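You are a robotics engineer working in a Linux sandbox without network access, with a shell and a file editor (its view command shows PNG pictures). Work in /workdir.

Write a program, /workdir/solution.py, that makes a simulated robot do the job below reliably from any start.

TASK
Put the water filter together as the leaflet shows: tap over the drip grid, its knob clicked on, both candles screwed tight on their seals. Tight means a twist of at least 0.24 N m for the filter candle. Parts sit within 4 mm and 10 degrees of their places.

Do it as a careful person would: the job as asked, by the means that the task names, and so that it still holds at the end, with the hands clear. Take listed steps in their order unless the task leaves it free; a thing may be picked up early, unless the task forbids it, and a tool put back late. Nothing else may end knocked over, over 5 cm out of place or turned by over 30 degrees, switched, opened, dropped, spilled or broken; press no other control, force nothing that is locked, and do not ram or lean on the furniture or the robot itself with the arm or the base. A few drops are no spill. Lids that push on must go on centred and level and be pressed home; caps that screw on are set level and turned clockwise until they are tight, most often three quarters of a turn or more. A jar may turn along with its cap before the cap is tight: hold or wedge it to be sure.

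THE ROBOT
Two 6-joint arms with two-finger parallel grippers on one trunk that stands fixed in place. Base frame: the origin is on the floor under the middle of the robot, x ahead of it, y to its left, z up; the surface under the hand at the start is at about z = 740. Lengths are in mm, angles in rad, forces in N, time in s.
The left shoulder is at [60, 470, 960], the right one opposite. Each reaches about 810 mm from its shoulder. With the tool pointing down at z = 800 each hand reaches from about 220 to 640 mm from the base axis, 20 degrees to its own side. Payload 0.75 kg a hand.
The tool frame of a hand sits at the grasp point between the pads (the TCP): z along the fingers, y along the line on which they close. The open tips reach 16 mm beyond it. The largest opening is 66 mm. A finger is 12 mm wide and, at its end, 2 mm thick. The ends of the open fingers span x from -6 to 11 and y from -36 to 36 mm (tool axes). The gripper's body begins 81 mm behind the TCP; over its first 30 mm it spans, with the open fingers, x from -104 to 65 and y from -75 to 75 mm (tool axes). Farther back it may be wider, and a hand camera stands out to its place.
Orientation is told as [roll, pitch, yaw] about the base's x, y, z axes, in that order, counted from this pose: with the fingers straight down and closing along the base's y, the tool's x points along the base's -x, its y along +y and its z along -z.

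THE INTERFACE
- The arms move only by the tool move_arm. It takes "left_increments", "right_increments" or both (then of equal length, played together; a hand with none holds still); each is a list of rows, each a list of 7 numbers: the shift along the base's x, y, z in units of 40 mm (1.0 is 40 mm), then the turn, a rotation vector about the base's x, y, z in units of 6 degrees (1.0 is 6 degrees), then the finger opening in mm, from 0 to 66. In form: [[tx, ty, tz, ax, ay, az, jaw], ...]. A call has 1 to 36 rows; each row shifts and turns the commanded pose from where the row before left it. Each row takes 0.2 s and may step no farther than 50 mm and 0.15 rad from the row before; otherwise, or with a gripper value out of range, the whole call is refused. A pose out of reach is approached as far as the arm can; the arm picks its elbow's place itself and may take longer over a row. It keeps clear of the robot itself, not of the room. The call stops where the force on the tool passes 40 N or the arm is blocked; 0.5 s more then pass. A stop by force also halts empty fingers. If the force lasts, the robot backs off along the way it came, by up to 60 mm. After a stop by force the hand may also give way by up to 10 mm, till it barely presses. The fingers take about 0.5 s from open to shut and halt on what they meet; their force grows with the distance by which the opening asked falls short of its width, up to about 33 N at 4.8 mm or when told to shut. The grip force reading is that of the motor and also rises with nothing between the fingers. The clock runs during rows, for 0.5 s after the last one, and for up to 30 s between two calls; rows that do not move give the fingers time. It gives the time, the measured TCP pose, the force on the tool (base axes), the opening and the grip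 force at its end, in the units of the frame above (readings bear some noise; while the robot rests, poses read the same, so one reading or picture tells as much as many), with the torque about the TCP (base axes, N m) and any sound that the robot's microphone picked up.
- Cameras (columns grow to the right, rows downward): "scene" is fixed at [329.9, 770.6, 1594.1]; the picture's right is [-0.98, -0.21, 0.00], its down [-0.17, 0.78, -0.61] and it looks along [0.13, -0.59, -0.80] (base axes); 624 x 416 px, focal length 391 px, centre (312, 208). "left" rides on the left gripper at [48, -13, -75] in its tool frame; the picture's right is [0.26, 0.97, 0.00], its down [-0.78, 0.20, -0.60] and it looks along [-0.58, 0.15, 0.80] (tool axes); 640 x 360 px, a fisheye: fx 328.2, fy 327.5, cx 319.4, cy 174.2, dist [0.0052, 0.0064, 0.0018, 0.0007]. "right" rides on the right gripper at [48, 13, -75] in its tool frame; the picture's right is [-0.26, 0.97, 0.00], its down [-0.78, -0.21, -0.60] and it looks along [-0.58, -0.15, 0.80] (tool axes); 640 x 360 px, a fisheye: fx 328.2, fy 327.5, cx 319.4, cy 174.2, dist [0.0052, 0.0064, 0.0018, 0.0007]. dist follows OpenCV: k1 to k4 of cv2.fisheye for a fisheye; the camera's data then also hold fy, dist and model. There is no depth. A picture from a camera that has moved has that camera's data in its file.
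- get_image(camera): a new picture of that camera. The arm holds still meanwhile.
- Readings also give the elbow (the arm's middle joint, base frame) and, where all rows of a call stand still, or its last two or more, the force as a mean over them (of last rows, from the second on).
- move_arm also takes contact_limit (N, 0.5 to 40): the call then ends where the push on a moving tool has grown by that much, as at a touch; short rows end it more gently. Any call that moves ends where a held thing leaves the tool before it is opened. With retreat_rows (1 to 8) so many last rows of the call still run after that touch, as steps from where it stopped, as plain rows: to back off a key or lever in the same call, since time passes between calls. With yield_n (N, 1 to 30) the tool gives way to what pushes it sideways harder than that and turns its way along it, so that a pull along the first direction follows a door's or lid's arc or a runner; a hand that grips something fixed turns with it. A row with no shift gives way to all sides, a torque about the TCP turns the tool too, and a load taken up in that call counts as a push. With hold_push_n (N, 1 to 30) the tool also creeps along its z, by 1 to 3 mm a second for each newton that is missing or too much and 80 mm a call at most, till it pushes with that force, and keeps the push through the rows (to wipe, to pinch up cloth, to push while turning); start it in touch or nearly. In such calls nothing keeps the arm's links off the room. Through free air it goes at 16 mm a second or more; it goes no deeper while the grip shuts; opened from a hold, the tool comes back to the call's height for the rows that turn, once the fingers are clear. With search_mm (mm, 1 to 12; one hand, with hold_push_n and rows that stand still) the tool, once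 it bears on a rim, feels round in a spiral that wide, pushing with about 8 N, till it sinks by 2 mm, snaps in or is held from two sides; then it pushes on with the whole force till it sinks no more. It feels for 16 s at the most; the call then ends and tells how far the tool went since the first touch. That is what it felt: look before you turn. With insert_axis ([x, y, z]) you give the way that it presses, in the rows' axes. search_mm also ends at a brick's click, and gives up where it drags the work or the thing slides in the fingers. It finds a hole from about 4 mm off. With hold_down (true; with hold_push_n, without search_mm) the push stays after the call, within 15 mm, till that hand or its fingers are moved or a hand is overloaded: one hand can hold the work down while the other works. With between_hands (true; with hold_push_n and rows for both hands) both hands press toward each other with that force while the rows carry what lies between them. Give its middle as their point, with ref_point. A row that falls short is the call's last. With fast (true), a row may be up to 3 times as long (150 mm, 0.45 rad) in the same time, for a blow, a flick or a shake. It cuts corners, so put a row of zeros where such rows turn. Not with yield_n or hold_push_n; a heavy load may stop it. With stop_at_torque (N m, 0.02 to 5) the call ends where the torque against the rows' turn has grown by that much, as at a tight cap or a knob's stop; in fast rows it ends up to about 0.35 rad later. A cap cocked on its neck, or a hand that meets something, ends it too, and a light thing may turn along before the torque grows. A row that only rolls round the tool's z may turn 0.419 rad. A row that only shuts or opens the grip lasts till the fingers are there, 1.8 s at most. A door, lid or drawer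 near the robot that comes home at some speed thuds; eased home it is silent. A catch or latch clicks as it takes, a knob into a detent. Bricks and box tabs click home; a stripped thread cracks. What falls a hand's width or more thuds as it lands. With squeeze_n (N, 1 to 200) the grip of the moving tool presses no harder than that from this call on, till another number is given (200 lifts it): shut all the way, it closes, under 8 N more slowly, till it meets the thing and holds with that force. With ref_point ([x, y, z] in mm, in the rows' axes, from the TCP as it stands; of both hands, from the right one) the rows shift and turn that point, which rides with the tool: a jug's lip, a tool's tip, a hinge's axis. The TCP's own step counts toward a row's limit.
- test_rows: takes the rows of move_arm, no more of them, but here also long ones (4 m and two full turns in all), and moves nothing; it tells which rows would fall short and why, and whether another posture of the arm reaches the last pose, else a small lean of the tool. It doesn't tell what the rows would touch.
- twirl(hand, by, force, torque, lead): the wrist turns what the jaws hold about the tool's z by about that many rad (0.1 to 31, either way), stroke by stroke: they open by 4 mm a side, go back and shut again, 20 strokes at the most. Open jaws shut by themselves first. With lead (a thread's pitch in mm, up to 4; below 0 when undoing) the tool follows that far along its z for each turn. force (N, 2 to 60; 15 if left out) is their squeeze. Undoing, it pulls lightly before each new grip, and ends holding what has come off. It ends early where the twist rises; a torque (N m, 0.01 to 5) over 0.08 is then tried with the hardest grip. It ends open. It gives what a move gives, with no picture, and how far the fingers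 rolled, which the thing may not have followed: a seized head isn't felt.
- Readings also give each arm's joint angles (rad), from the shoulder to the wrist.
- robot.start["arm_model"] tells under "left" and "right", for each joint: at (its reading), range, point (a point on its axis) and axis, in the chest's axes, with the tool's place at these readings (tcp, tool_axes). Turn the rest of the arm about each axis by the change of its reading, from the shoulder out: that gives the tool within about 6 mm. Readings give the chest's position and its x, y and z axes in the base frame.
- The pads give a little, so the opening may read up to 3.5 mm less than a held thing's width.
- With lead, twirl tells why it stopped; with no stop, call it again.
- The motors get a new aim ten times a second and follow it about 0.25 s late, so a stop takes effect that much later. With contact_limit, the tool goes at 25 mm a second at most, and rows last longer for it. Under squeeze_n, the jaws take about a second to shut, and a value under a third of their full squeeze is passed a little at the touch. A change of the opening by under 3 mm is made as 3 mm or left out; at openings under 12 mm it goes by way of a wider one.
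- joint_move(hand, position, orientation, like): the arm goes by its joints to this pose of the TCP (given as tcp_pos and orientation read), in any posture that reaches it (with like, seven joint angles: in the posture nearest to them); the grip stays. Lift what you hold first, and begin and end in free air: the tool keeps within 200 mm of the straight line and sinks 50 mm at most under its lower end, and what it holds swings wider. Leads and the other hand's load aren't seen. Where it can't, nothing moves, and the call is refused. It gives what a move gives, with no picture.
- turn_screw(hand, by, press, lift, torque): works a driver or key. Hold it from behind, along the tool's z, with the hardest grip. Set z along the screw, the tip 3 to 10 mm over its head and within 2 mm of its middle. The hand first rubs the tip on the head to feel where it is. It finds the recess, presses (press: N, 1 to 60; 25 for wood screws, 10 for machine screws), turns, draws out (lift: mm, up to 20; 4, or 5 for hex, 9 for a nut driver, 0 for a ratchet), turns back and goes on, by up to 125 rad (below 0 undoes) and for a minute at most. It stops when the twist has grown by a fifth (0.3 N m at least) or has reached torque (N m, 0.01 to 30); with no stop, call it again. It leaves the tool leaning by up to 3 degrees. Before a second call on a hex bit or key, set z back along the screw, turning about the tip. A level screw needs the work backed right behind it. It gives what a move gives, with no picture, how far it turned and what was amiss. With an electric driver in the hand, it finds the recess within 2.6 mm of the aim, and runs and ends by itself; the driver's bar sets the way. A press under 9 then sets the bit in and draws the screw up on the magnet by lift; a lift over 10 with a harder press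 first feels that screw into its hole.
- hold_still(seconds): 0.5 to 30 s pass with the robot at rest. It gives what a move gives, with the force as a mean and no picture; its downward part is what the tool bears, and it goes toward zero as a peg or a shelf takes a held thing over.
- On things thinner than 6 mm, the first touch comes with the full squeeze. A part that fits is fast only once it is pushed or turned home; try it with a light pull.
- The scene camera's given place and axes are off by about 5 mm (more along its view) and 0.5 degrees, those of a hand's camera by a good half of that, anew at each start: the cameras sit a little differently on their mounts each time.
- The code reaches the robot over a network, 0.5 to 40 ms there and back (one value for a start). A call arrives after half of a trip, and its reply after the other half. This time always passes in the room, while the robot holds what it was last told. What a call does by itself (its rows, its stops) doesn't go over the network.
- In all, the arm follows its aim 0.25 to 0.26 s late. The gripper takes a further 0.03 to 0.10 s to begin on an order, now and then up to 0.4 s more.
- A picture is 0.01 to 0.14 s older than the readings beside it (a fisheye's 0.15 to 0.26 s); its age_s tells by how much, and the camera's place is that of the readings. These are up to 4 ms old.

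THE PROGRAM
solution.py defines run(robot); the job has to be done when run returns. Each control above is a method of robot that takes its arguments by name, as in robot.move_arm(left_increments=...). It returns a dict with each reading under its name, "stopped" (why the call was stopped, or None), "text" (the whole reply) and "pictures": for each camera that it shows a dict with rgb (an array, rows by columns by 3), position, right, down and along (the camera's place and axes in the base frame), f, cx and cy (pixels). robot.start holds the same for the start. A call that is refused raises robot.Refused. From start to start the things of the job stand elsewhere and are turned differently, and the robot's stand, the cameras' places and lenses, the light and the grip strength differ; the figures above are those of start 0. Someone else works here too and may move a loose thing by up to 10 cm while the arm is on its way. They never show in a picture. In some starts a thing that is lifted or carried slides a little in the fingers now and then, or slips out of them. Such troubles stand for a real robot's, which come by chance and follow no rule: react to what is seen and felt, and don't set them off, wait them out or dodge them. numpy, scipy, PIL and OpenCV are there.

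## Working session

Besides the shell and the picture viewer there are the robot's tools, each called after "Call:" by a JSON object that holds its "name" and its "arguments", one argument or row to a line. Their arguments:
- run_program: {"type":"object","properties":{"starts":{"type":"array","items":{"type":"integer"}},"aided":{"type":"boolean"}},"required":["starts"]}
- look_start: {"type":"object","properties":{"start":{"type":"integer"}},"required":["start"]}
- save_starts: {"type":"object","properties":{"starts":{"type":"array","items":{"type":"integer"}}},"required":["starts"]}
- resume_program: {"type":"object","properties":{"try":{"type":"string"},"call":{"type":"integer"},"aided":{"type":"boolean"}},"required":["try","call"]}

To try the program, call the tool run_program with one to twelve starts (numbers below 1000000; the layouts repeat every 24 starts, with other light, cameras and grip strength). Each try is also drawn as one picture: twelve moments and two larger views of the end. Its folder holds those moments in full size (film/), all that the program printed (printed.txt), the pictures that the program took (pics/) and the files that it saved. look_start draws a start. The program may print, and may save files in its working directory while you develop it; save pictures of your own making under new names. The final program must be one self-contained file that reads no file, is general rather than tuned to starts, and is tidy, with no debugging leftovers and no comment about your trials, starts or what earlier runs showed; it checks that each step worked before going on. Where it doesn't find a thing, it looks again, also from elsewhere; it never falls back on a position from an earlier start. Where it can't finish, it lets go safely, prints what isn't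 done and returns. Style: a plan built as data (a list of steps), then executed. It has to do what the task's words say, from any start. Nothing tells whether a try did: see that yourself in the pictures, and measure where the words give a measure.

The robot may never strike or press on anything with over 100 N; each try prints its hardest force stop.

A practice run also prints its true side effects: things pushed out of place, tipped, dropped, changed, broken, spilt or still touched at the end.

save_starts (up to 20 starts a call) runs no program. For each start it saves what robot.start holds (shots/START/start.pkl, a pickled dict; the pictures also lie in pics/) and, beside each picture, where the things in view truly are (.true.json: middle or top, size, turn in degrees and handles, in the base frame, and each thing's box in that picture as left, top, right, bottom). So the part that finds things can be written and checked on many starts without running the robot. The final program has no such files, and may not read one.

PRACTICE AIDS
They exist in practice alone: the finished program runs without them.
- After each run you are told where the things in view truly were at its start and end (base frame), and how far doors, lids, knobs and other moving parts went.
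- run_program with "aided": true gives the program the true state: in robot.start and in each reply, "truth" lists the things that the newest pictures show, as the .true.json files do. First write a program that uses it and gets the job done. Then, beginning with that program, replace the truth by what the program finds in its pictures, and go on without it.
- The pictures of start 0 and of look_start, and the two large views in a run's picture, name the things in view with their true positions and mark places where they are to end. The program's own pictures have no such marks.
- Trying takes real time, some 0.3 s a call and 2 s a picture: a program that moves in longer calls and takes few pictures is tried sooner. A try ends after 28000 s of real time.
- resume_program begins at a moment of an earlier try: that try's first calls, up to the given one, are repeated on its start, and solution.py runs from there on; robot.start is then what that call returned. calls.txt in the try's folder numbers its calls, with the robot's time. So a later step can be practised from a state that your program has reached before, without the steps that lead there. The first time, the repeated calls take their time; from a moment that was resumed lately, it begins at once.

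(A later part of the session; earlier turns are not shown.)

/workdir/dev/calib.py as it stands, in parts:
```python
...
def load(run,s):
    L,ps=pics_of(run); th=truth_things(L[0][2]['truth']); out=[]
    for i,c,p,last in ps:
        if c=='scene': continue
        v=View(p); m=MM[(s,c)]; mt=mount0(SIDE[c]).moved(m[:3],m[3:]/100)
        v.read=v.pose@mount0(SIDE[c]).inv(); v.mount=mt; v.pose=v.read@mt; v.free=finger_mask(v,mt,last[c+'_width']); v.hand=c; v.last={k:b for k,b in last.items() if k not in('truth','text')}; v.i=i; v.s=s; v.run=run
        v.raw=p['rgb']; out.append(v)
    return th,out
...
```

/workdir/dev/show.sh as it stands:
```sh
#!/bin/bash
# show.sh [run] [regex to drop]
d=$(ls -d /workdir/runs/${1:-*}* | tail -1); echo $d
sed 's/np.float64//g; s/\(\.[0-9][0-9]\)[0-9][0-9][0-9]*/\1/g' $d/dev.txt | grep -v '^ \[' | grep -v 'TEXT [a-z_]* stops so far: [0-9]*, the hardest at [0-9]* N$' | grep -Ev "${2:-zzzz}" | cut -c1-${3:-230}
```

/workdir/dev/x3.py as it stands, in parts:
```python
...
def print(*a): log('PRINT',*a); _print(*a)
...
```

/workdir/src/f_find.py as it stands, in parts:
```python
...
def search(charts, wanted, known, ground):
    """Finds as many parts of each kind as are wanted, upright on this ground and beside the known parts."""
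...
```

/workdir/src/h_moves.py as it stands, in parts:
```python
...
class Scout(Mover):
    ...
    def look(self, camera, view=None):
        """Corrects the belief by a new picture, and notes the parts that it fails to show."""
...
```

```bash
cd /workdir; cat > dev/yw.py <<'E'
# true yaw history (stand, tap tank, candle tank) from snapshots' truth
import pickle,glob,sys,re
for run in sys.argv[1:]:
  for d in sorted(glob.glob(f'/workdir/runs/{run}*')):
    step=None; out=[]; at={}
    for l in open(d+'/dev.txt'):
        m=re.search(r'STEP (\d+)',l)
        if m: step=int(m[1])
        m=re.search(r'look(\d+)',l)
        if m: at[int(m[1])]=step
    last={}; hist={}
    for n in sorted(at):
        if at[n]<3: continue
        T={t['name']:t for t in pickle.load(open(f'{d}/snap/{n}.pkl','rb'))['truth'] or []}
        for k in ('filter stand','tap tank','candle tank'):
            if k in T: last[k]=T[k]['yaw']
        hist[at[n]]=dict(last)
    f=lambda s:hist.get(s,{})
    print(d[-12:],'stand',' '.join('%d'%f(s).get('filter stand',0) for s in (3,4,11,16)),'| tap-stand',' '.join('%+d'%(f(s)['tap tank']-f(s)['filter stand']) for s in (3,4,5,6,7,8,11,12,14,16) if s in hist),'| candle-stand',' '.join('%+d'%(f(s)['candle tank']-f(s)['filter stand']) for s in (8,9,10,11,12,13,14,15,16) if s in hist))
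E
python3 dev/yw.py 024 025
```

```text
/024_start10 stand -97 -97 -97 -97 | tap-stand -1 -1 -1 +0 +0 +1 +1 +1 +1 +1 | candle-stand +2 +2 +2 +2 +3 +3 +0 +0 +0
/024_start11 stand -92 -92 -92 -92 | tap-stand -1 -1 -1 +0 +0 +0 +0 -1 -1 -1 | candle-stand +4 +4 +4 +3 +0 +0 +0 +1 +1
/024_start12 stand -77 -77 -77 -77 | tap-stand +0 +0 +0 +2 +2 +2 +2 +1 +1 +1 | candle-stand +2 +4 +4 +3 +1 +1 +0 +2 +2
/024_start13 stand -99 -99 -99 -99 | tap-stand -1 -1 -1 -1 -1 -1 -1 -1 -2 -1 | candle-stand +4 +5 +4 +4 +1 +1 -1 +1 +1
/024_start14 stand -86 -86 -86 -86 | tap-stand -3 -1 -1 +0 +0 +0 +0 +0 -1 -1 | candle-stand +3 +5 +3 +4 +2 +3 +2 +4 +4
/024_start15 stand -104 -104 -104 -105 | tap-stand -2 -1 -1 +0 +0 +0 +0 +0 +1 +1 | candle-stand +3 +4 +4 +3 +2 +2 +3 +3 +3
/024_start16 stand -84 -84 -84 -84 | tap-stand -3 -1 -1 +0 +0 +1 +1 +0 +0 +0 | candle-stand +3 +4 +5 +5 +3 +3 +4 +5 +5
/024_start18 stand -99 -99 -99 -102 | tap-stand -1 +0 +0 +1 +1 +1 +1 +1 +1 +1 | candle-stand +2 +3 +3 +3 +3 +3 +1 +2 +2
025_start113 stand -94 -94 -94 -94 | tap-stand -2 -2 -2 +1 +1 +1 +1 +1 +0 +1 | candle-stand +2 +3 +3 +4 +2 +2 +1 +1 +1
025_start116 stand -100 -100 -100 -100 | tap-stand -1 +0 +0 +0 +0 +0 +0 -1 -1 -1 | candle-stand +3 +4 +4 +4 +3 +3 +2 +4 +4
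025_start117 stand -84 -84 -84 -84 | tap-stand -3 +0 +0 +1 +1 +1 +1 +1 +1 +0 | candle-stand +4 +5 +4 +4 +4 +4 +3 +1 +1
025_start118 stand -86 -86 -86 -86 | tap-stand +1 +2 +2 +2 +2 +2 +2 +1 +1 +1 | candle-stand +3 +3 +3 +3 +2 +3 +2 +2 +2
025_start119 stand -93 -93 -93 -93 | tap-stand +0 +2 +2 +4 +4 +4 +4 +3 +3 +3 | candle-stand +2 +3 +3 +2 +0 +1 +0 +2 +2
025_start120 stand -97 -97 -97 -105 | tap-stand +1 +0 +0 +0 +0 +0 +0 +1 +0 -1 | candle-stand +4 +3 +3 +2 +0 +0 -7 -8 -8
025_start121 stand -101 -101 -101 -101 | tap-stand -3 -1 -1 +0 +0 +0 +0 +0 +0 +0 | candle-stand +5 +5 +5 +4 +1 +1 +1 +2 +2
025_start122 stand -101 -101 -101 -101 | tap-stand -2 -1 -1 +0 +0 +0 +0 +0 +0 +0 | candle-stand +4 +4 +4 +4 +5 +5 +3 +5 +5
025_start123 stand -81 -81 -81 -81 | tap-stand -1 -1 -1 +0 +0 +0 +0 +0 +0 +0 | candle-stand +4 +5 +5 +5 +5 +6 +6 +8 +8
025_start124 stand -90 -90 -90 -90 | tap-stand -4 -4 -4 -4 -4 -4 -4 -5 -6 -6 | candle-stand +3 +3 +3 +3 +0 +0 +0 +1 +1
025_start127 stand -92 -92 -92 -92 | tap-stand +0 +1 +1 +1 +1 +1 +1 +0 +0 +0 | candle-stand +2 +4 +4 +4 +2 +2 +1 +2 +2
025_start128 stand -78 -78 -78 -78 | tap-stand -2 -1 -1 -2 -2 -2 -2 -3 -3 -3 | candle-stand +5 +5 +4 +4 +2 +2 +0 +1 +1
```

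```bash
cd /workdir && for s in 113 116 117 118 119 120 121 122 123 124 127 128; do dev/show.sh 025_start$s zzz 200 | grep -E 'runs|FAULT|PRINT|SEEK|stopped|RUMMAGE|FOUND_IN' | awk '/FAULT/{ if (match($0,/ [0-9]+\.[0-9][0-9] \[/)) { v=substr($0,RSTART+1,4)+0; if (v<0.55) next } } {print}' | cut -c1-170; done
```

```text
/workdir/runs/025_start113
 545 #98 PRINT Trouble in 'draw the stand within reach of both hands': the seal 2 is not where it was
 559 #105 SEEK ['seal 2']
1073 #259    TEXT move_arm heard: thud | stopped in row 10 (left hand): the held thing left the tool; the commanded pose is now the measured one
1073 #259   mv l 50 [ 374 -119 1003] err [316.2 584.7   2.7] [-1195  -116   212   441    32  -782] F [-3 -3 -2] w 0.0  stopped in row 10 (left hand): the held thing left 
1073 #259 PRINT Trouble in 'hang the cartridge in the dish': the left hand was stopped in row 10 (left hand): the held thing left the tool; the commanded pose is now the 
1119 #282    TEXT move_arm stopped in row 8 (left hand): the held thing left the tool; the commanded pose is now the measured one
1119 #282   mv l 49 [ 374 -120 1002] err [314.4 569.2 -47.1] [-1208   -22   214   584    75 -1103] F [0 0 0] w 0.0  stopped in row 8 (left hand): the held thing left the 
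1119 #282 PRINT Trouble in 'hang the cartridge in the dish': the left hand was stopped in row 8 (left hand): the held thing left the tool; the commanded pose is now the m
/workdir/runs/025_start116
 796 #172 FAULT tap tank 0.55 [ 2.5 -0.1] tilt 0.004 yaw -1.0
1275 #316 SEEK ['lid']
/workdir/runs/025_start117
 718 #142    TEXT move_arm stopped in row 7 (left hand): the held thing left the tool; the commanded pose is now the measured one
 718 #142   mv l 4 [594 335 870] err [ 2.9 -0.9  5.4] [  1  -8  -2   3  -8 -12] F [ 9 -1  2] w 0.0  stopped in row 7 (left hand): the held thing left the tool; the comman
 718 #142 PRINT Trouble in 'set the tap tank on the stand, its tap over the grid': the left hand was stopped in row 7 (left hand): the held thing left the tool; the comma
/workdir/runs/025_start118
1929 #517 FAULT lid 0.57 [2.6 0.5] tilt 0.006 yaw 176.1
/workdir/runs/025_start119
 239 #18 SEEK ['stand', 'knob', 'seal 2']
 315 #27 SEEK ['candle 1', 'candle 2']
1037 #249    TEXT move_arm stopped in row 7 (left hand): the held thing left the tool; the commanded pose is now the measured one
1037 #249   mv l 46 [ 296 -107  972] err [205.9 519.9 -74.7] [-731 -374  898 -974 -145 2551] F [2 0 1] w 0.0  stopped in row 7 (left hand): the held thing left the tool; 
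1037 #249 PRINT Trouble in 'set the middle dish on the tap tank': the left hand was stopped in row 7 (left hand): the held thing left the tool; the commanded pose is now 
1052 #257 SEEK ['dish']
1725 #463 PRINT Trouble in 'set a candle on the second stud': the candle 2 is not where it was
1735 #470 SEEK ['candle 2']
/workdir/runs/025_start120
/workdir/runs/025_start121
/workdir/runs/025_start122
 468 #74 PRINT Trouble in 'draw the stand within reach of both hands': the candle 2 is not where it was
 486 #81 SEEK ['candle 2']
/workdir/runs/025_start123
/workdir/runs/025_start124
 757 #171 FAULT tap tank 0.70 [ 0.6 -0.1] tilt 0.005 yaw -3.6
1913 #531 FAULT lid 0.93 [1.2 3.2] tilt 0.001 yaw 178.4
/workdir/runs/025_start127
 264 #23 PRINT Trouble in 'lay the drip grid in the tray': the grid is not where it was
 283 #30 SEEK ['grid']
/workdir/runs/025_start128
 687 #142 SEEK ['lid']
```

```bash
cd /workdir && dev/show.sh 025_start113 zzz 260 | sed -n '/STEP 7/,/STEP 8/p' | cut -c1-250
```

```text
1049 #249 STEP 7 hang the cartridge in the dish clock 
1052 #250   look67 s [-0. -0.  0.] [ 0. -0. -0.] dish:94/0.63 m0.3 e0.8,-3.5,0.3; stand:92/0.62/a14 m0.1 e0.2,-3.6,0.6 y-0.2; tap tank:35/0.33 m0.2 e0.8,-4.2,0.3 y-2.8; cage:21/0.75 m0.2 e1.0,-4.5,0.1; knob:13/0.69 m1.5 e1.2,0.2,0.3; grid:10/0.77 m0.
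1052 #250 INSERT cartridge
1052 #250 PICK cartridge Grasp(hand='left', bearing=4.18, side=1, lean=0.65)
1057 #251   mv l 24 [730 470 830] err [ 0.6 -0.6  3.6] [ 1 -4 -3 -1  3 -1] F [ 0  0 -1] w 66.0  
1059 #252   look68 left [-0.1 -0.1 -0.3] [ 0.  1. -0.] cartridge:97/0.76 m1.0 e1.9,-3.9,-0.1
1061 #253   mv l 4 [729 471 809] err [ 0.9 -0.3  2.9] [ 0 -3 -3  1  2 -4] F [-14  -1   0] w 66.0  
1062 #254   mv l 1 [729 471 809] err [-0.5  0.1 -0.3] [ 1 -1  1 -5  1  6] F [-3  1 -1] w 66.0  
1063 #255   mv l 3 [729 471 796] err [ 0.2 -0.4  1.3] [ 1 -3  2 -2 -2  1] F [ 7  0 -1] w 66.0  
1067 #257   mv l 4 [729 470 820] err [-0.8 -0.3 -3.5] [ 0  5  1  0  0 -9] F [11  1 -3] w 52.2  
1068 #258   look69 left [ 0. -0.  0.] [0. 0. 0.] cartridge*:139/0.63 m1.1 e1.0,-2.7,0.2
1073 #259    TEXT move_arm heard: thud | stopped in row 10 (left hand): the held thing left the tool; the commanded pose is now the measured one
1073 #259   mv l 50 [ 374 -119 1003] err [316.2 584.7   2.7] [-1195  -116   212   441    32  -782] F [-3 -3 -2] w 0.0  stopped in row 10 (left hand): the held thing left the tool; the comma
1073 #259 PRINT Trouble in 'hang the cartridge in the dish': the left hand was stopped in row 10 (left hand): the held thing left the tool; the commanded pose is now the measured one
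1073 #259 EMPTY_HANDS
1078 #263   mv l 9 [ 685  466 1075] err [-1.   0.7 -3.6] [ 0 -2 12 -5 -1  0] F [-18  -3  -8] w 10.0  
1081 #264   mv l 20 [ 208  694 1009] err [ 0.8  1.8 -1.3] [-7  6  0  8 -8 -5] F [1 4 4] w 10.0  
1086 #267   look70 s [-0.2  0.1  0.1] [ 0. -0.  0.] dish:94/0.63 m0.1 e0.8,-3.4,0.3; stand:91/0.61/a13 m0.0 e0.2,-3.6,0.6 y-0.2; tap tank:35/0.34 m0.1 e0.9,-4.2,0.4 y-2.4; cartridge:28/0.66 m17.4 e1.1,-2.8,0.0; cage:21/0.74 m0.1 e1.1,-4.5,0.1; knob:1
1086 #267 STUDY dish right
1089 #268   mv r 14 [ 325 -162 1099] err [-0.2  0.   0.6] [ 1 -1 -1 -1  0  4] F [-1 -1 -1] w 65.5  
1092 #269   look71 right [ 0.4 -0.3  0. ] [ 1. -0. -1.] dish:374/0.61 m0.5 e0.4,-3.4,0.2; cartridge:30/0.61 m1.0 e1.7,-3.6,-0.0; cage:26/0.66 m0.6 e0.5,-4.2,0.1; stand:7/0.41 m0.2 e0.1,-3.5,0.6 y-0.3
1092 #269 INSERT cartridge
1095 #270   mv r 14 [ 329 -469 1010] err [-0.4 -0.6  0.4] [-1 -2  0 -1  1 -6] F [-2  0 -3] w 65.5  
1096 #271 PICK cartridge Grasp(hand='left', bearing=3.92, side=1, lean=0.65)
1099 #272   mv l 21 [694 449 831] err [-0.4 -0.6  2.6] [ 2 -7  4 -6  0  2] F [-9  0  0] w 66.0  
1102 #273   look72 left [-0.1  0.  -0.2] [ 0.  0. -0.] 
1103 #274   mv l 4 [693 449 811] err [-1.3  1.2 -3.3] [-1  3  3 -3  0  3] F [ 0  1 -2] w 66.0  
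1104 #275   mv l 1 [693 449 811] err [ 1.9 -0.7  1. ] [  1   4 -10  -1   1   1] F [-3 -1 -2] w 66.0  
1105 #276   mv l 1 [693 449 811] err [-0.8  0.9 -1.4] [-2  3 -1 -1  5 -3] F [ 6  1 -2] w 66.0  
1106 #277   mv l 3 [693 449 798] err [-1.4  0.  -0.1] [ 0 -4  6 -4  1  2] F [-10  -2  -1] w 66.0  
1107 #278   mv l 1 [694 449 798] err [ 0.1 -0.6  0.8] [ 0 -1  0  6  2 -3] F [ 7  1 -1] w 66.0  
1111 #280   mv l 4 [693 449 821] err [ 0.   0.5 -2.5] [ 0  4 -1 -2 -3  2] F [-1  1 -2] w 52.5  
1113 #281   look73 left [ 0. -0.  0.] [ 0.  0. -0.] cartridge*:140/0.63 m0.7 e0.7,-2.2,0.3
1119 #282    TEXT move_arm stopped in row 8 (left hand): the held thing left the tool; the commanded pose is now the measured one
1119 #282   mv l 49 [ 374 -120 1002] err [314.4 569.2 -47.1] [-1208   -22   214   584    75 -1103] F [0 0 0] w 0.0  stopped in row 8 (left hand): the held thing left the tool; the comman
1119 #282 PRINT Trouble in 'hang the cartridge in the dish': the left hand was stopped in row 8 (left hand): the held thing left the tool; the commanded pose is now the measured one
1119 #282 EMPTY_HANDS
1125 #286   mv l 9 [ 688  450 1024] err [-1.3  0.2 -3.6] [ 0 -1 11 -1  1 -3] F [-20  -4  -8] w 10.0  
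1130 #287   mv l 20 [ 209  694 1009] err [ 0.1 -0.1 -2.4] [-3  2  7  5 -8  1] F [1 0 2] w 10.0  
1134 #290   look74 s [0.4 0.1 0.1] [ 0. -0. -0.] dish:94/0.63 m0.2 e0.5,-3.2,0.2; stand:91/0.60/a13 m0.1 e0.2,-3.4,0.6 y-0.3; tap tank:36/0.35 m0.2 e0.7,-4.0,0.3 y-2.3; cartridge:28/0.47 m25.3 e-1.7,2.5,-0.0; cage:21/0.70 m0.2 e0.7,-4.1,0.1; knob:13/
1134 #290 STUDY dish right
1138 #291   mv r 14 [ 324 -162 1099] err [ 0.6 -0.6  0.1] [-2  1 -2 -1  2 -3] F [2 3 2] w 65.5  
1142 #292   look75 right [ 0.6 -0.5 -0. ] [ 0. -1. -3.] dish:372/0.61 m0.2 e0.3,-3.3,0.2; cartridge:29/0.34 m1.1 e-1.1,1.6,-0.0; cage:26/0.64 m0.3 e0.4,-4.0,0.1; stand:6/0.48 m0.1 e0.1,-3.4,0.6 y-0.3
1142 #292 INSERT cartridge
1146 #293   mv r 14 [ 329 -469 1010] err [-0.  -0.1  0.6] [ 2 -2 -1 -4  0  2] F [ 2  2 -1] w 65.5  
1147 #294 PICK cartridge Grasp(hand='left', bearing=3.92, side=1, lean=0.65)
1151 #295   mv l 20 [669 436 831] err [-0.1  0.4  0.9] [-1  0 -4 -5  6  4] F [0 0 0] w 66.0  
1153 #296   look76 left [-0.2  0.3 -0.3] [1. 1. 0.] cartridge:129/0.69 m4.7 e1.8,-2.1,-0.1
1155 #297   mv l 4 [672 432 811] err [ 0.7 -0.5  0.4] [ 1  2 -6 -3  4  3] F [-6 -1 -1] w 66.0  
1156 #298   mv l 3 [671 432 798] err [-0.5  0.5 -0.1] [  1  -5   9   0 -10  -1] F [-8 -2  1] w 66.0  
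1160 #300   mv l 4 [671 433 821] err [ 0.1  0.1 -4.3] [ 0 10 -7 -3  1  2] F [11  1 -2] w 52.5  
1162 #301   look77 left [ 0. -0.  0.] [ 0. -0.  0.] cartridge*:140/0.62 m1.0 e0.6,-1.5,-0.0
1173 #303   mv l 48 [ 374 -120 1002] err [-1.4 -1.3 -2.6] [ 1  6 -4  8  2 -2] F [  9 -19   6] w 52.5  
1176 #304   look78 left [-0.3  0.   1. ] [-1. -1. -0.] dish:154/0.52 m0.1 e0.5,-3.3,0.1; cartridge*:141/0.55 m0.3 e0.4,-2.5,3.3 t0.4/1
1178 #305   mv l 3 [ 375 -120  986] err [ 0.7  0.5 -3.6] [-2  5  1  2  1 -1] F [  8 -16   3] w 52.5  
1181 #306   look79 left [-0.3 -0.2 -0.5] [ 1.  0. -1.] dish:164/0.45 m0.0 e0.5,-3.2,0.2; cartridge*:140/0.54 m0.1 e-0.9,-2.8,2.1 t0.5/1
1183 #307   mv l 1 [ 376 -120  985] err [ 0.5 -0.3 -2.1] [-1  4  0  1 -2 -7] F [  8 -14   2] w 52.5  
1185 #308   mv l 1 [ 376 -120  985] err [-1.  -0.6  0.4] [ 1 -2  2  4 -3 -4] F [ 10 -19   4] w 52.5  
1187 #309   mv l 1 [ 375 -120  985] err [-0.2  0.2  2.9] [ 1 -2 -6 -1  6  3] F [ 10 -18   5] w 52.5  
1189 #310   mv l 1 [ 376 -120  985] err [-0.4 -0.1  1.5] [ 1  2 -9  0  9 -5] F [-2  4 -3] w 52.5  
1189 #310 offered [ 0.3 50.4]
1189 #310 LOWER cartridge [[ 0.97  0.26  0.  ]
1197 #311   mv l 11 [ 376 -120  944] err [0.3 0.9 0.4] [-1 -6 11  0 -7  3] F [ 2 -5  5] w 52.5 push 
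1197 #311 lowered [0.8 7.7]
1197 #311 LEAVE cartridge
1202 #313   mv l 6 [ 375 -119  989] err [-0.7  0.6 -1.1] [ 0 -4 11  1 -5 -1] F [ 4 -5  1] w 62.5  
1202 #313 STUDY cartridge left
1205 #314   look80 left [-0.7 -0.3 -0.6] [ 1.  2. -1.] dish:229/0.51 m0.4 e-0.2,-3.4,0.2; cartridge:73/0.68 m0.8 e-0.4,-3.7,0.8
1205 #314 FAULT cartridge 0.18 [0.6 0.6] tilt 0.009 yaw 169.4
1205 #314    TRUE middle dish [375.0, -130.0, 928.0] -64.0 0 [912.0, 944.0]
1205 #314    TRUE carbon cartridge [375.0, -129.0, 909.0] 90.0 0 [884.0, 935.0]
1205 #314 === STATE 314 before step 8
1205 #314 STEP 8 set the candle tank on the dish clock 
```

```bash
cd /workdir && dev/show.sh 025_start119 ' mv ' 520 | sed -n '/STEP 0/,/STEP 2/p' | head -50; dev/show.sh 025_start120 zzz 260 | sed -n '/STEP 14/,/STEP 15/p' | tail -32
```

```text
   0 #0 STEP 0 find the parts clock 
   5 #3   look1 s [0. 0. 0.] [0. 0. 0.] 
   6 #3 SEARCH 0 1 1s ['stand', 'dish', 'lid'] 
  13 #5   look2 left [0. 0. 0.] [0. 0. 0.] 
  18 #7   look3 left [0. 0. 0.] [0. 0. 0.] 
  23 #9   look4 left [0. 0. 0.] [0. 0. 0.] 
  31 #13   look5 right [0. 0. 0.] [0. 0. 0.] 
  37 #15   look6 right [0. 0. 0.] [0. 0. 0.] 
  42 #17   look7 right [0. 0. 0.] [0. 0. 0.] 
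  44 #18   look8 s [0. 0. 0.] [0. 0. 0.] 
 239 #18 SEARCH 0 7 193s  tap tank 0.46 [697. 349.] -3.13; dish 0.46 [449. 442.] -0.00; candle tank 0.54 [ 684. -172.] 1.49; lid 0.70 [ 446. -308.] 0.00; grid 0.68 [345. 194.] -0.00; cage 0.61 [491. 298.] 0.00; cartridge 0.46 [707. 507.] -0.00; seal 0.56 [370.   8.] 0.00; candle 0.53 [ 602. -334.] 0.00; candle 0.53 [453. -91.] -0.00
 239 #18 SEEK ['stand', 'knob', 'seal 2']
 239 #18    TRUE filter stand [572.0, 68.0, 776.0] -90.0 0 [740.0, 812.0]
 239 #18    TRUE rubber seal [514.0, -98.0, 744.0] 50.0 0 [740.0, 749.0]
 239 #18    TRUE rubber seal [358.0, 6.0, 744.0] 57.0 0 [740.0, 749.0]
 239 #18    TRUE tap knob [421.0, 203.0, 749.0] 106.0 0 [740.0, 757.0]
 277 #22   look9 left [ 5.5 -1.8  1. ] [-4. 22. 16.] dish:259/0.61 m4.9 e13.9,-14.9,0.0; candle tank:79/0.21 m0.0 e9.0,-8.2,0.0; grid:50/0.77 m2.5 e3.0,-12.3,-0.0; candle 2:42/0.08 m0.0 e11.2,-0.1,0.0; candle 1:28/0.06 m0.0 e5.5,-7.4,0.0; cartridge:18/0.67 m5.0 e21.7,-25.0,-0.0; seal 1:16/0.08 m0.0 e-143.9,105.7,0.0; cage:17/0.25 m0.0 e1.2,-0.0,0.0
 280 #23   look10 s [ 7.3 -8.8  6. ] [ -3. -12.  -3.] tap tank:113/0.52/a18 m5.5 e9.9,-12.5,0.0 y-0.5; dish:97/0.53 m7.4 e9.3,-9.1,-0.0; candle tank:77/0.63/a16 m4.2 e7.3,-12.1,0.0; cage:21/0.71 m10.4 e7.6,-8.3,0.0; cartridge:20/0.62 m13.8 e14.0,-13.5,-0.0; seal 1:20/0.44 m5.9 e7.5,-2.0,0.0; grid:15/0.66 m3.8 e5.1,-9.1,-0.0
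 291 #23 SEARCH 0 7 11s ['stand', 'knob', 'seal'] stand 0.53 [606.  42.] 3.09; seal 0.49 [ 526. -101.] 0.00
 307 #25   look11 left [ 3.5 -6.3 -0.4] [2. 9. 5.] tap tank:380/0.57/a30 m2.0 e8.1,-13.4,0.1 y-0.7; dish:132/0.58 m0.6 e9.1,-9.7,-0.0; stand:124/0.61/a51 m11.3 e3.6,-15.9,-0.0 y-1.9; cage:66/0.76 m1.9 e6.9,-10.1,0.0; cartridge:24/0.62 m2.5 e11.5,-13.9,-0.0
 309 #26   look12 s [1.2 1.  2.6] [-0.  4.  2.] tap tank:113/0.50/a16 m2.6 e8.8,-10.9,0.1 y-0.2; dish:98/0.50 m0.7 e9.0,-9.0,-0.1; stand:60/0.65/a20 m4.5 e6.9,-12.9,-0.0 y-1.3; cage:21/0.74 m1.5 e8.0,-9.1,0.0; seal 2:20/0.53 m6.4 e7.1,-7.3,0.0; cartridge:20/0.62 m2.6 e10.9,-11.4,-0.0; grid:15/0.75 m1.4 e7.0,-9.7,-0.0; candle 2:7/0.79 m8.8 e5.6,-7.0,0.0
 311 #26 SEARCH 0 7 2s ['knob'] knob 0.51 [424. 187.] -0.00
 311 #26 === STATE 26 before step 1
 311 #26 table Table(front=292.0, right=-562.0, left=773.0)
 311 #26 STEP 1 lay the drip grid in the tray clock 
 315 #27   look13 s [0.6 0.1 1.2] [-0.  2.  0.] tap tank:114/0.50/a16 m0.4 e8.4,-10.8,0.1 y-0.1; dish:97/0.51 m0.7 e8.3,-9.3,-0.1; stand:59/0.68/a20 m0.2 e7.1,-12.7,-0.0 y-1.1; cage:21/0.74 m0.5 e7.7,-9.4,0.0; seal 2:20/0.54 m1.0 e6.4,-8.1,0.0; cartridge:20/0.64 m0.8 e10.1,-11.2,-0.0; grid:15/0.74 m0.5 e6.7,-10.1,-0.0; knob:13/0.74 m5.8 e7.1,-11.7,-0.0; candle 2:7/0.72 m1.6 e5.4,-8.6,0.0
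 315 #27 SEEK ['candle 1', 'candle 2']
 315 #27    TRUE filter candle [442.0, -91.0, 776.0] 81.0 0 [740.0, 812.0]
 315 #27    TRUE filter candle [597.0, -327.0, 776.0] 86.0 0 [740.0, 812.0]
 328 #31   look14 right [ 5.7 -9.   2. ] [ 9. 26. 21.] candle tank:145/0.70/a12 m2.8 e6.2,-9.5,0.1; stand:79/0.56/a49 m0.8 e7.5,-11.9,-0.0 y-1.0; lid:72/0.84 m7.1 e4.4,-8.3,0.0; seal 2:35/0.81 m1.4 e5.7,-9.3,-0.1
 331 #32   look15 s [0.4 0.2 0.3] [-0.  1. -0.] stand:70/0.66 m0.3 e7.6,-11.6,-0.0 y-0.9
 334 #32 SEARCH 0 2 3s ['candle', 'candle'] candle 0.67 [ 448. -100.] 0.00; candle 0.70 [ 601. -337.] -0.00
 334 #32 INSERT grid
 343 #34 PICK grid Grasp(hand='left', bearing=4.71, side=1, lean=0.13)
 353 #36   look16 left [ 1.5 -1.3  1.4] [ 3.  2. -2.] grid:126/0.70 m0.6 e6.7,-9.2,-0.1; knob:58/0.61 m1.8 e6.0,-9.8,-0.1; stand:54/0.60 m0.5 e7.4,-11.1,0.1 y-0.8; tap tank:22/0.40/a13 m0.3 e8.5,-10.4,0.1 y0.0; seal 1:8/0.33 m0.5 e7.2,-4.0,0.0
 372 #42   look17 left [-0.5  0.1  0.2] [-1.  1. -1.] grid*:147/0.79 m0.8 e6.5,-8.7,-0.1; stand:32/0.54 m0.1 e7.4,-11.1,0.1 y-0.8
 387 #44   look18 left [ 0.5 -0.1  0.1] [-1.  1.  1.] stand:264/0.39 m0.5 e7.6,-10.6,0.2 y-0.7; grid*:168/0.76 m0.4 e5.7,-9.4,0.2; candle 1:45/0.64 m1.9 e5.8,-10.5,0.0; seal 2:29/0.74 m0.5 e5.1,-8.9,-0.1; knob:15/0.62 m0.5 e6.4,-9.9,-0.2
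 394 #46   look19 left [ 0.5 -0.2 -0. ] [0. 1. 0.] stand:196/0.35/a68 m0.5 e7.1,-10.4,0.3 y-0.6; grid*:165/0.79 m0.1 e6.0,-9.8,0.6; candle 1:50/0.56 m0.9 e5.6,-9.6,0.0; knob:16/0.58 m0.5 e6.9,-10.1,-0.2
 404 #50 offered [ 0.9 12.1]
 404 #50 LOWER grid [[ 0.97  0.26  0.  ]
 406 #51 lowered [1.9 7.3]
 406 #51 LEAVE grid
 412 #53 STUDY grid left
 416 #54   look20 left [-0.1  0.4  0.7] [-1. -1.  1.] stand:377/0.51/a52 m0.7 e6.7,-9.9,0.4 y-0.6; grid:121/0.75 m1.9 e6.6,-8.9,-0.2; candle tank:68/0.57 m1.2 e5.4,-10.4,-0.0; candle 1:43/0.67 m0.5 e6.1,-9.7,0.0; seal 2:28/0.79 m0.4 e5.5,-8.7,-0.1
 416 #54 FAULT grid 0.07 [ 0.3 -0.5] tilt 0.002 yaw 165.3
 416 #54    TRUE filter stand [572.0, 68.0, 776.0] -90.0 0 [740.0, 812.0]
 416 #54    TRUE drip grid [478.0, 68.0, 755.0] 66.0 0 [746.0, 764.0]
 416 #54 === STATE 54 before step 2
 416 #54 STEP 2 draw the stand within reach of both hands clock 
1794 #468   mv r 1 [ 362 -172 1026] err [-0.9 -0.2 -0.6] [ 2  0  2 -3  1  1] F [ 3  4 -1] w 55.9  
1800 #470   mv r 1 [ 361 -172 1025] err [ 0.1 -0.2 -0.3] [-1  0  2  1 -2  1] F [ 9  8 19] w 48.5 push 
1803 #471   roll 0.51 q6 -2.352 lag 22 T [-0.17 -0.3   0.07] [ 360.8 -172.1 1024.6] 48.5 
1805 #472   roll 0.31 q6 -2.042 lag 17 T [ 0.58 -0.23  0.08] [ 360.6 -171.8 1024.5] 48.5 
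1807 #473   roll 0.18 q6 -1.861 lag 19 T [ 0.68 -0.48  0.06] [ 360.6 -171.7 1024.3] 48.5 
1810 #474   roll 0.11 q6 -1.746 lag 13 T [ 0.63 -0.45  0.07] [ 360.8 -171.6 1024.3] 48.5 
1814 #475   roll 0.08 q6 -1.669 lag 17 T [ 0.47 -0.42  0.1 ] [ 360.8 -171.3 1024.1] 48.5 
1817 #476   roll 0.08 q6 -1.584 lag 12 T [ 0.41 -0.46  0.07] [ 360.8 -171.2 1024.1] 48.5 
1821 #477   roll 0.08 q6 -1.509 lag 17 T [ 0.44 -0.44  0.1 ] [ 360.9 -171.1 1024. ] 48.5 
1824 #478   roll 0.08 q6 -1.424 lag 12 T [ 0.3  -0.42  0.07] [ 361.  -171.1 1024. ] 48.5 
1826 #479   roll 0.08 q6 -1.350 lag 18 T [-0.21 -0.14  0.1 ] [ 361.2 -171.1 1024. ] 48.5 
1828 #480   roll 0.08 q6 -1.269 lag 17 T [0.11 0.11 0.1 ] [ 361.3 -171.2 1023.9] 48.5 
1830 #481   roll 0.08 q6 -1.188 lag 16 T [ 0.42 -0.12  0.08] [ 361.4 -171.1 1023.9] 48.5 
1833 #482   roll 0.08 q6 -1.111 lag 19 T [-0.1  -0.4   0.07] [ 361.5 -171.2 1023.9] 48.5 
1835 #483   roll 0.08 q6 -1.030 lag 18 T [-0.12 -0.36  0.07] [ 361.7 -171.3 1023.9] 48.5 
1838 #484   roll 0.08 q6 -0.950 lag 18 T [ 0.39 -0.09  0.1 ] [ 361.8 -171.3 1023.8] 48.5 
1840 #485   roll 0.08 q6 -0.870 lag 18 T [0.15 0.03 0.11] [ 361.9 -171.4 1023.8] 48.5 
1842 #486   roll 0.08 q6 -0.793 lag 21 T [-0.12  0.04  0.09] [ 361.9 -171.5 1023.6] 48.5 
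1844 #487   roll 0.08 q6 -0.702 lag 10 T [0.43 0.07 0.08] [ 362.1 -171.8 1023.5] 48.5 
1846 #488   roll 0.08 q6 -0.631 lag 19 T [-0.01  0.09  0.1 ] [ 362.3 -172.2 1023.6] 48.5 
1848 #489   roll 0.08 q6 -0.549 lag 17 T [0.04 0.11 0.11] [ 362.5 -172.4 1023.5] 48.5 
1850 #490   roll 0.08 q6 -0.470 lag 18 T [0.06 0.12 0.1 ] [ 362.7 -172.6 1023.5] 48.5 
1853 #491   roll 0.08 q6 -0.390 lag 18 T [0.06 0.12 0.06] [ 362.8 -172.7 1023.4] 48.5 
1855 #492   roll 0.08 q6 -0.314 lag 22 T [0.05 0.12 0.12] [ 362.9 -173.  1023.5] 48.5 
1857 #493   roll 0.08 q6 -0.247 lag 35 T [0.14 0.12 0.24] [ 363.  -173.1 1023.5] 48.5 
1859 #494   roll 0.04 q6 -0.209 lag 37 T [0.02 0.43 0.34] [ 363.2 -173.4 1023.4] 48.5 
1861 #495   roll 0.04 q6 -0.169 lag 37 T [ 0.33 -0.02  0.36] [ 363.4 -173.6 1023.2] 48.5 
1864 #496   roll 0.04 q6 -0.134 lag 42 T [ 0.44 -0.15  0.43] [ 363.1 -173.6 1023.2] 48.5 
1868 #498   mv r 7 [ 363 -174 1074] err [-1.1 -1.5  1.1] [-3 -6  5  5  1 -4] F [1 1 0] w 55.4  
1871 #499   look113 right [-0.3 -0.2  0.4] [-1. -1.  1.] candle tank:198/0.27 m6.0 e-11.8,4.7,0.6; dish:135/0.57 m7.4 e-6.8,1.2,-0.1; candle 2:114/0.82 m4.1 e-6.3,1.4,1.3; candle 1:62/0.10 m12.5 e-17.7,7.0,0.4
1871 #499 === STATE 499 before step 15
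1871 #499 STEP 15 put the lid on clock 
```

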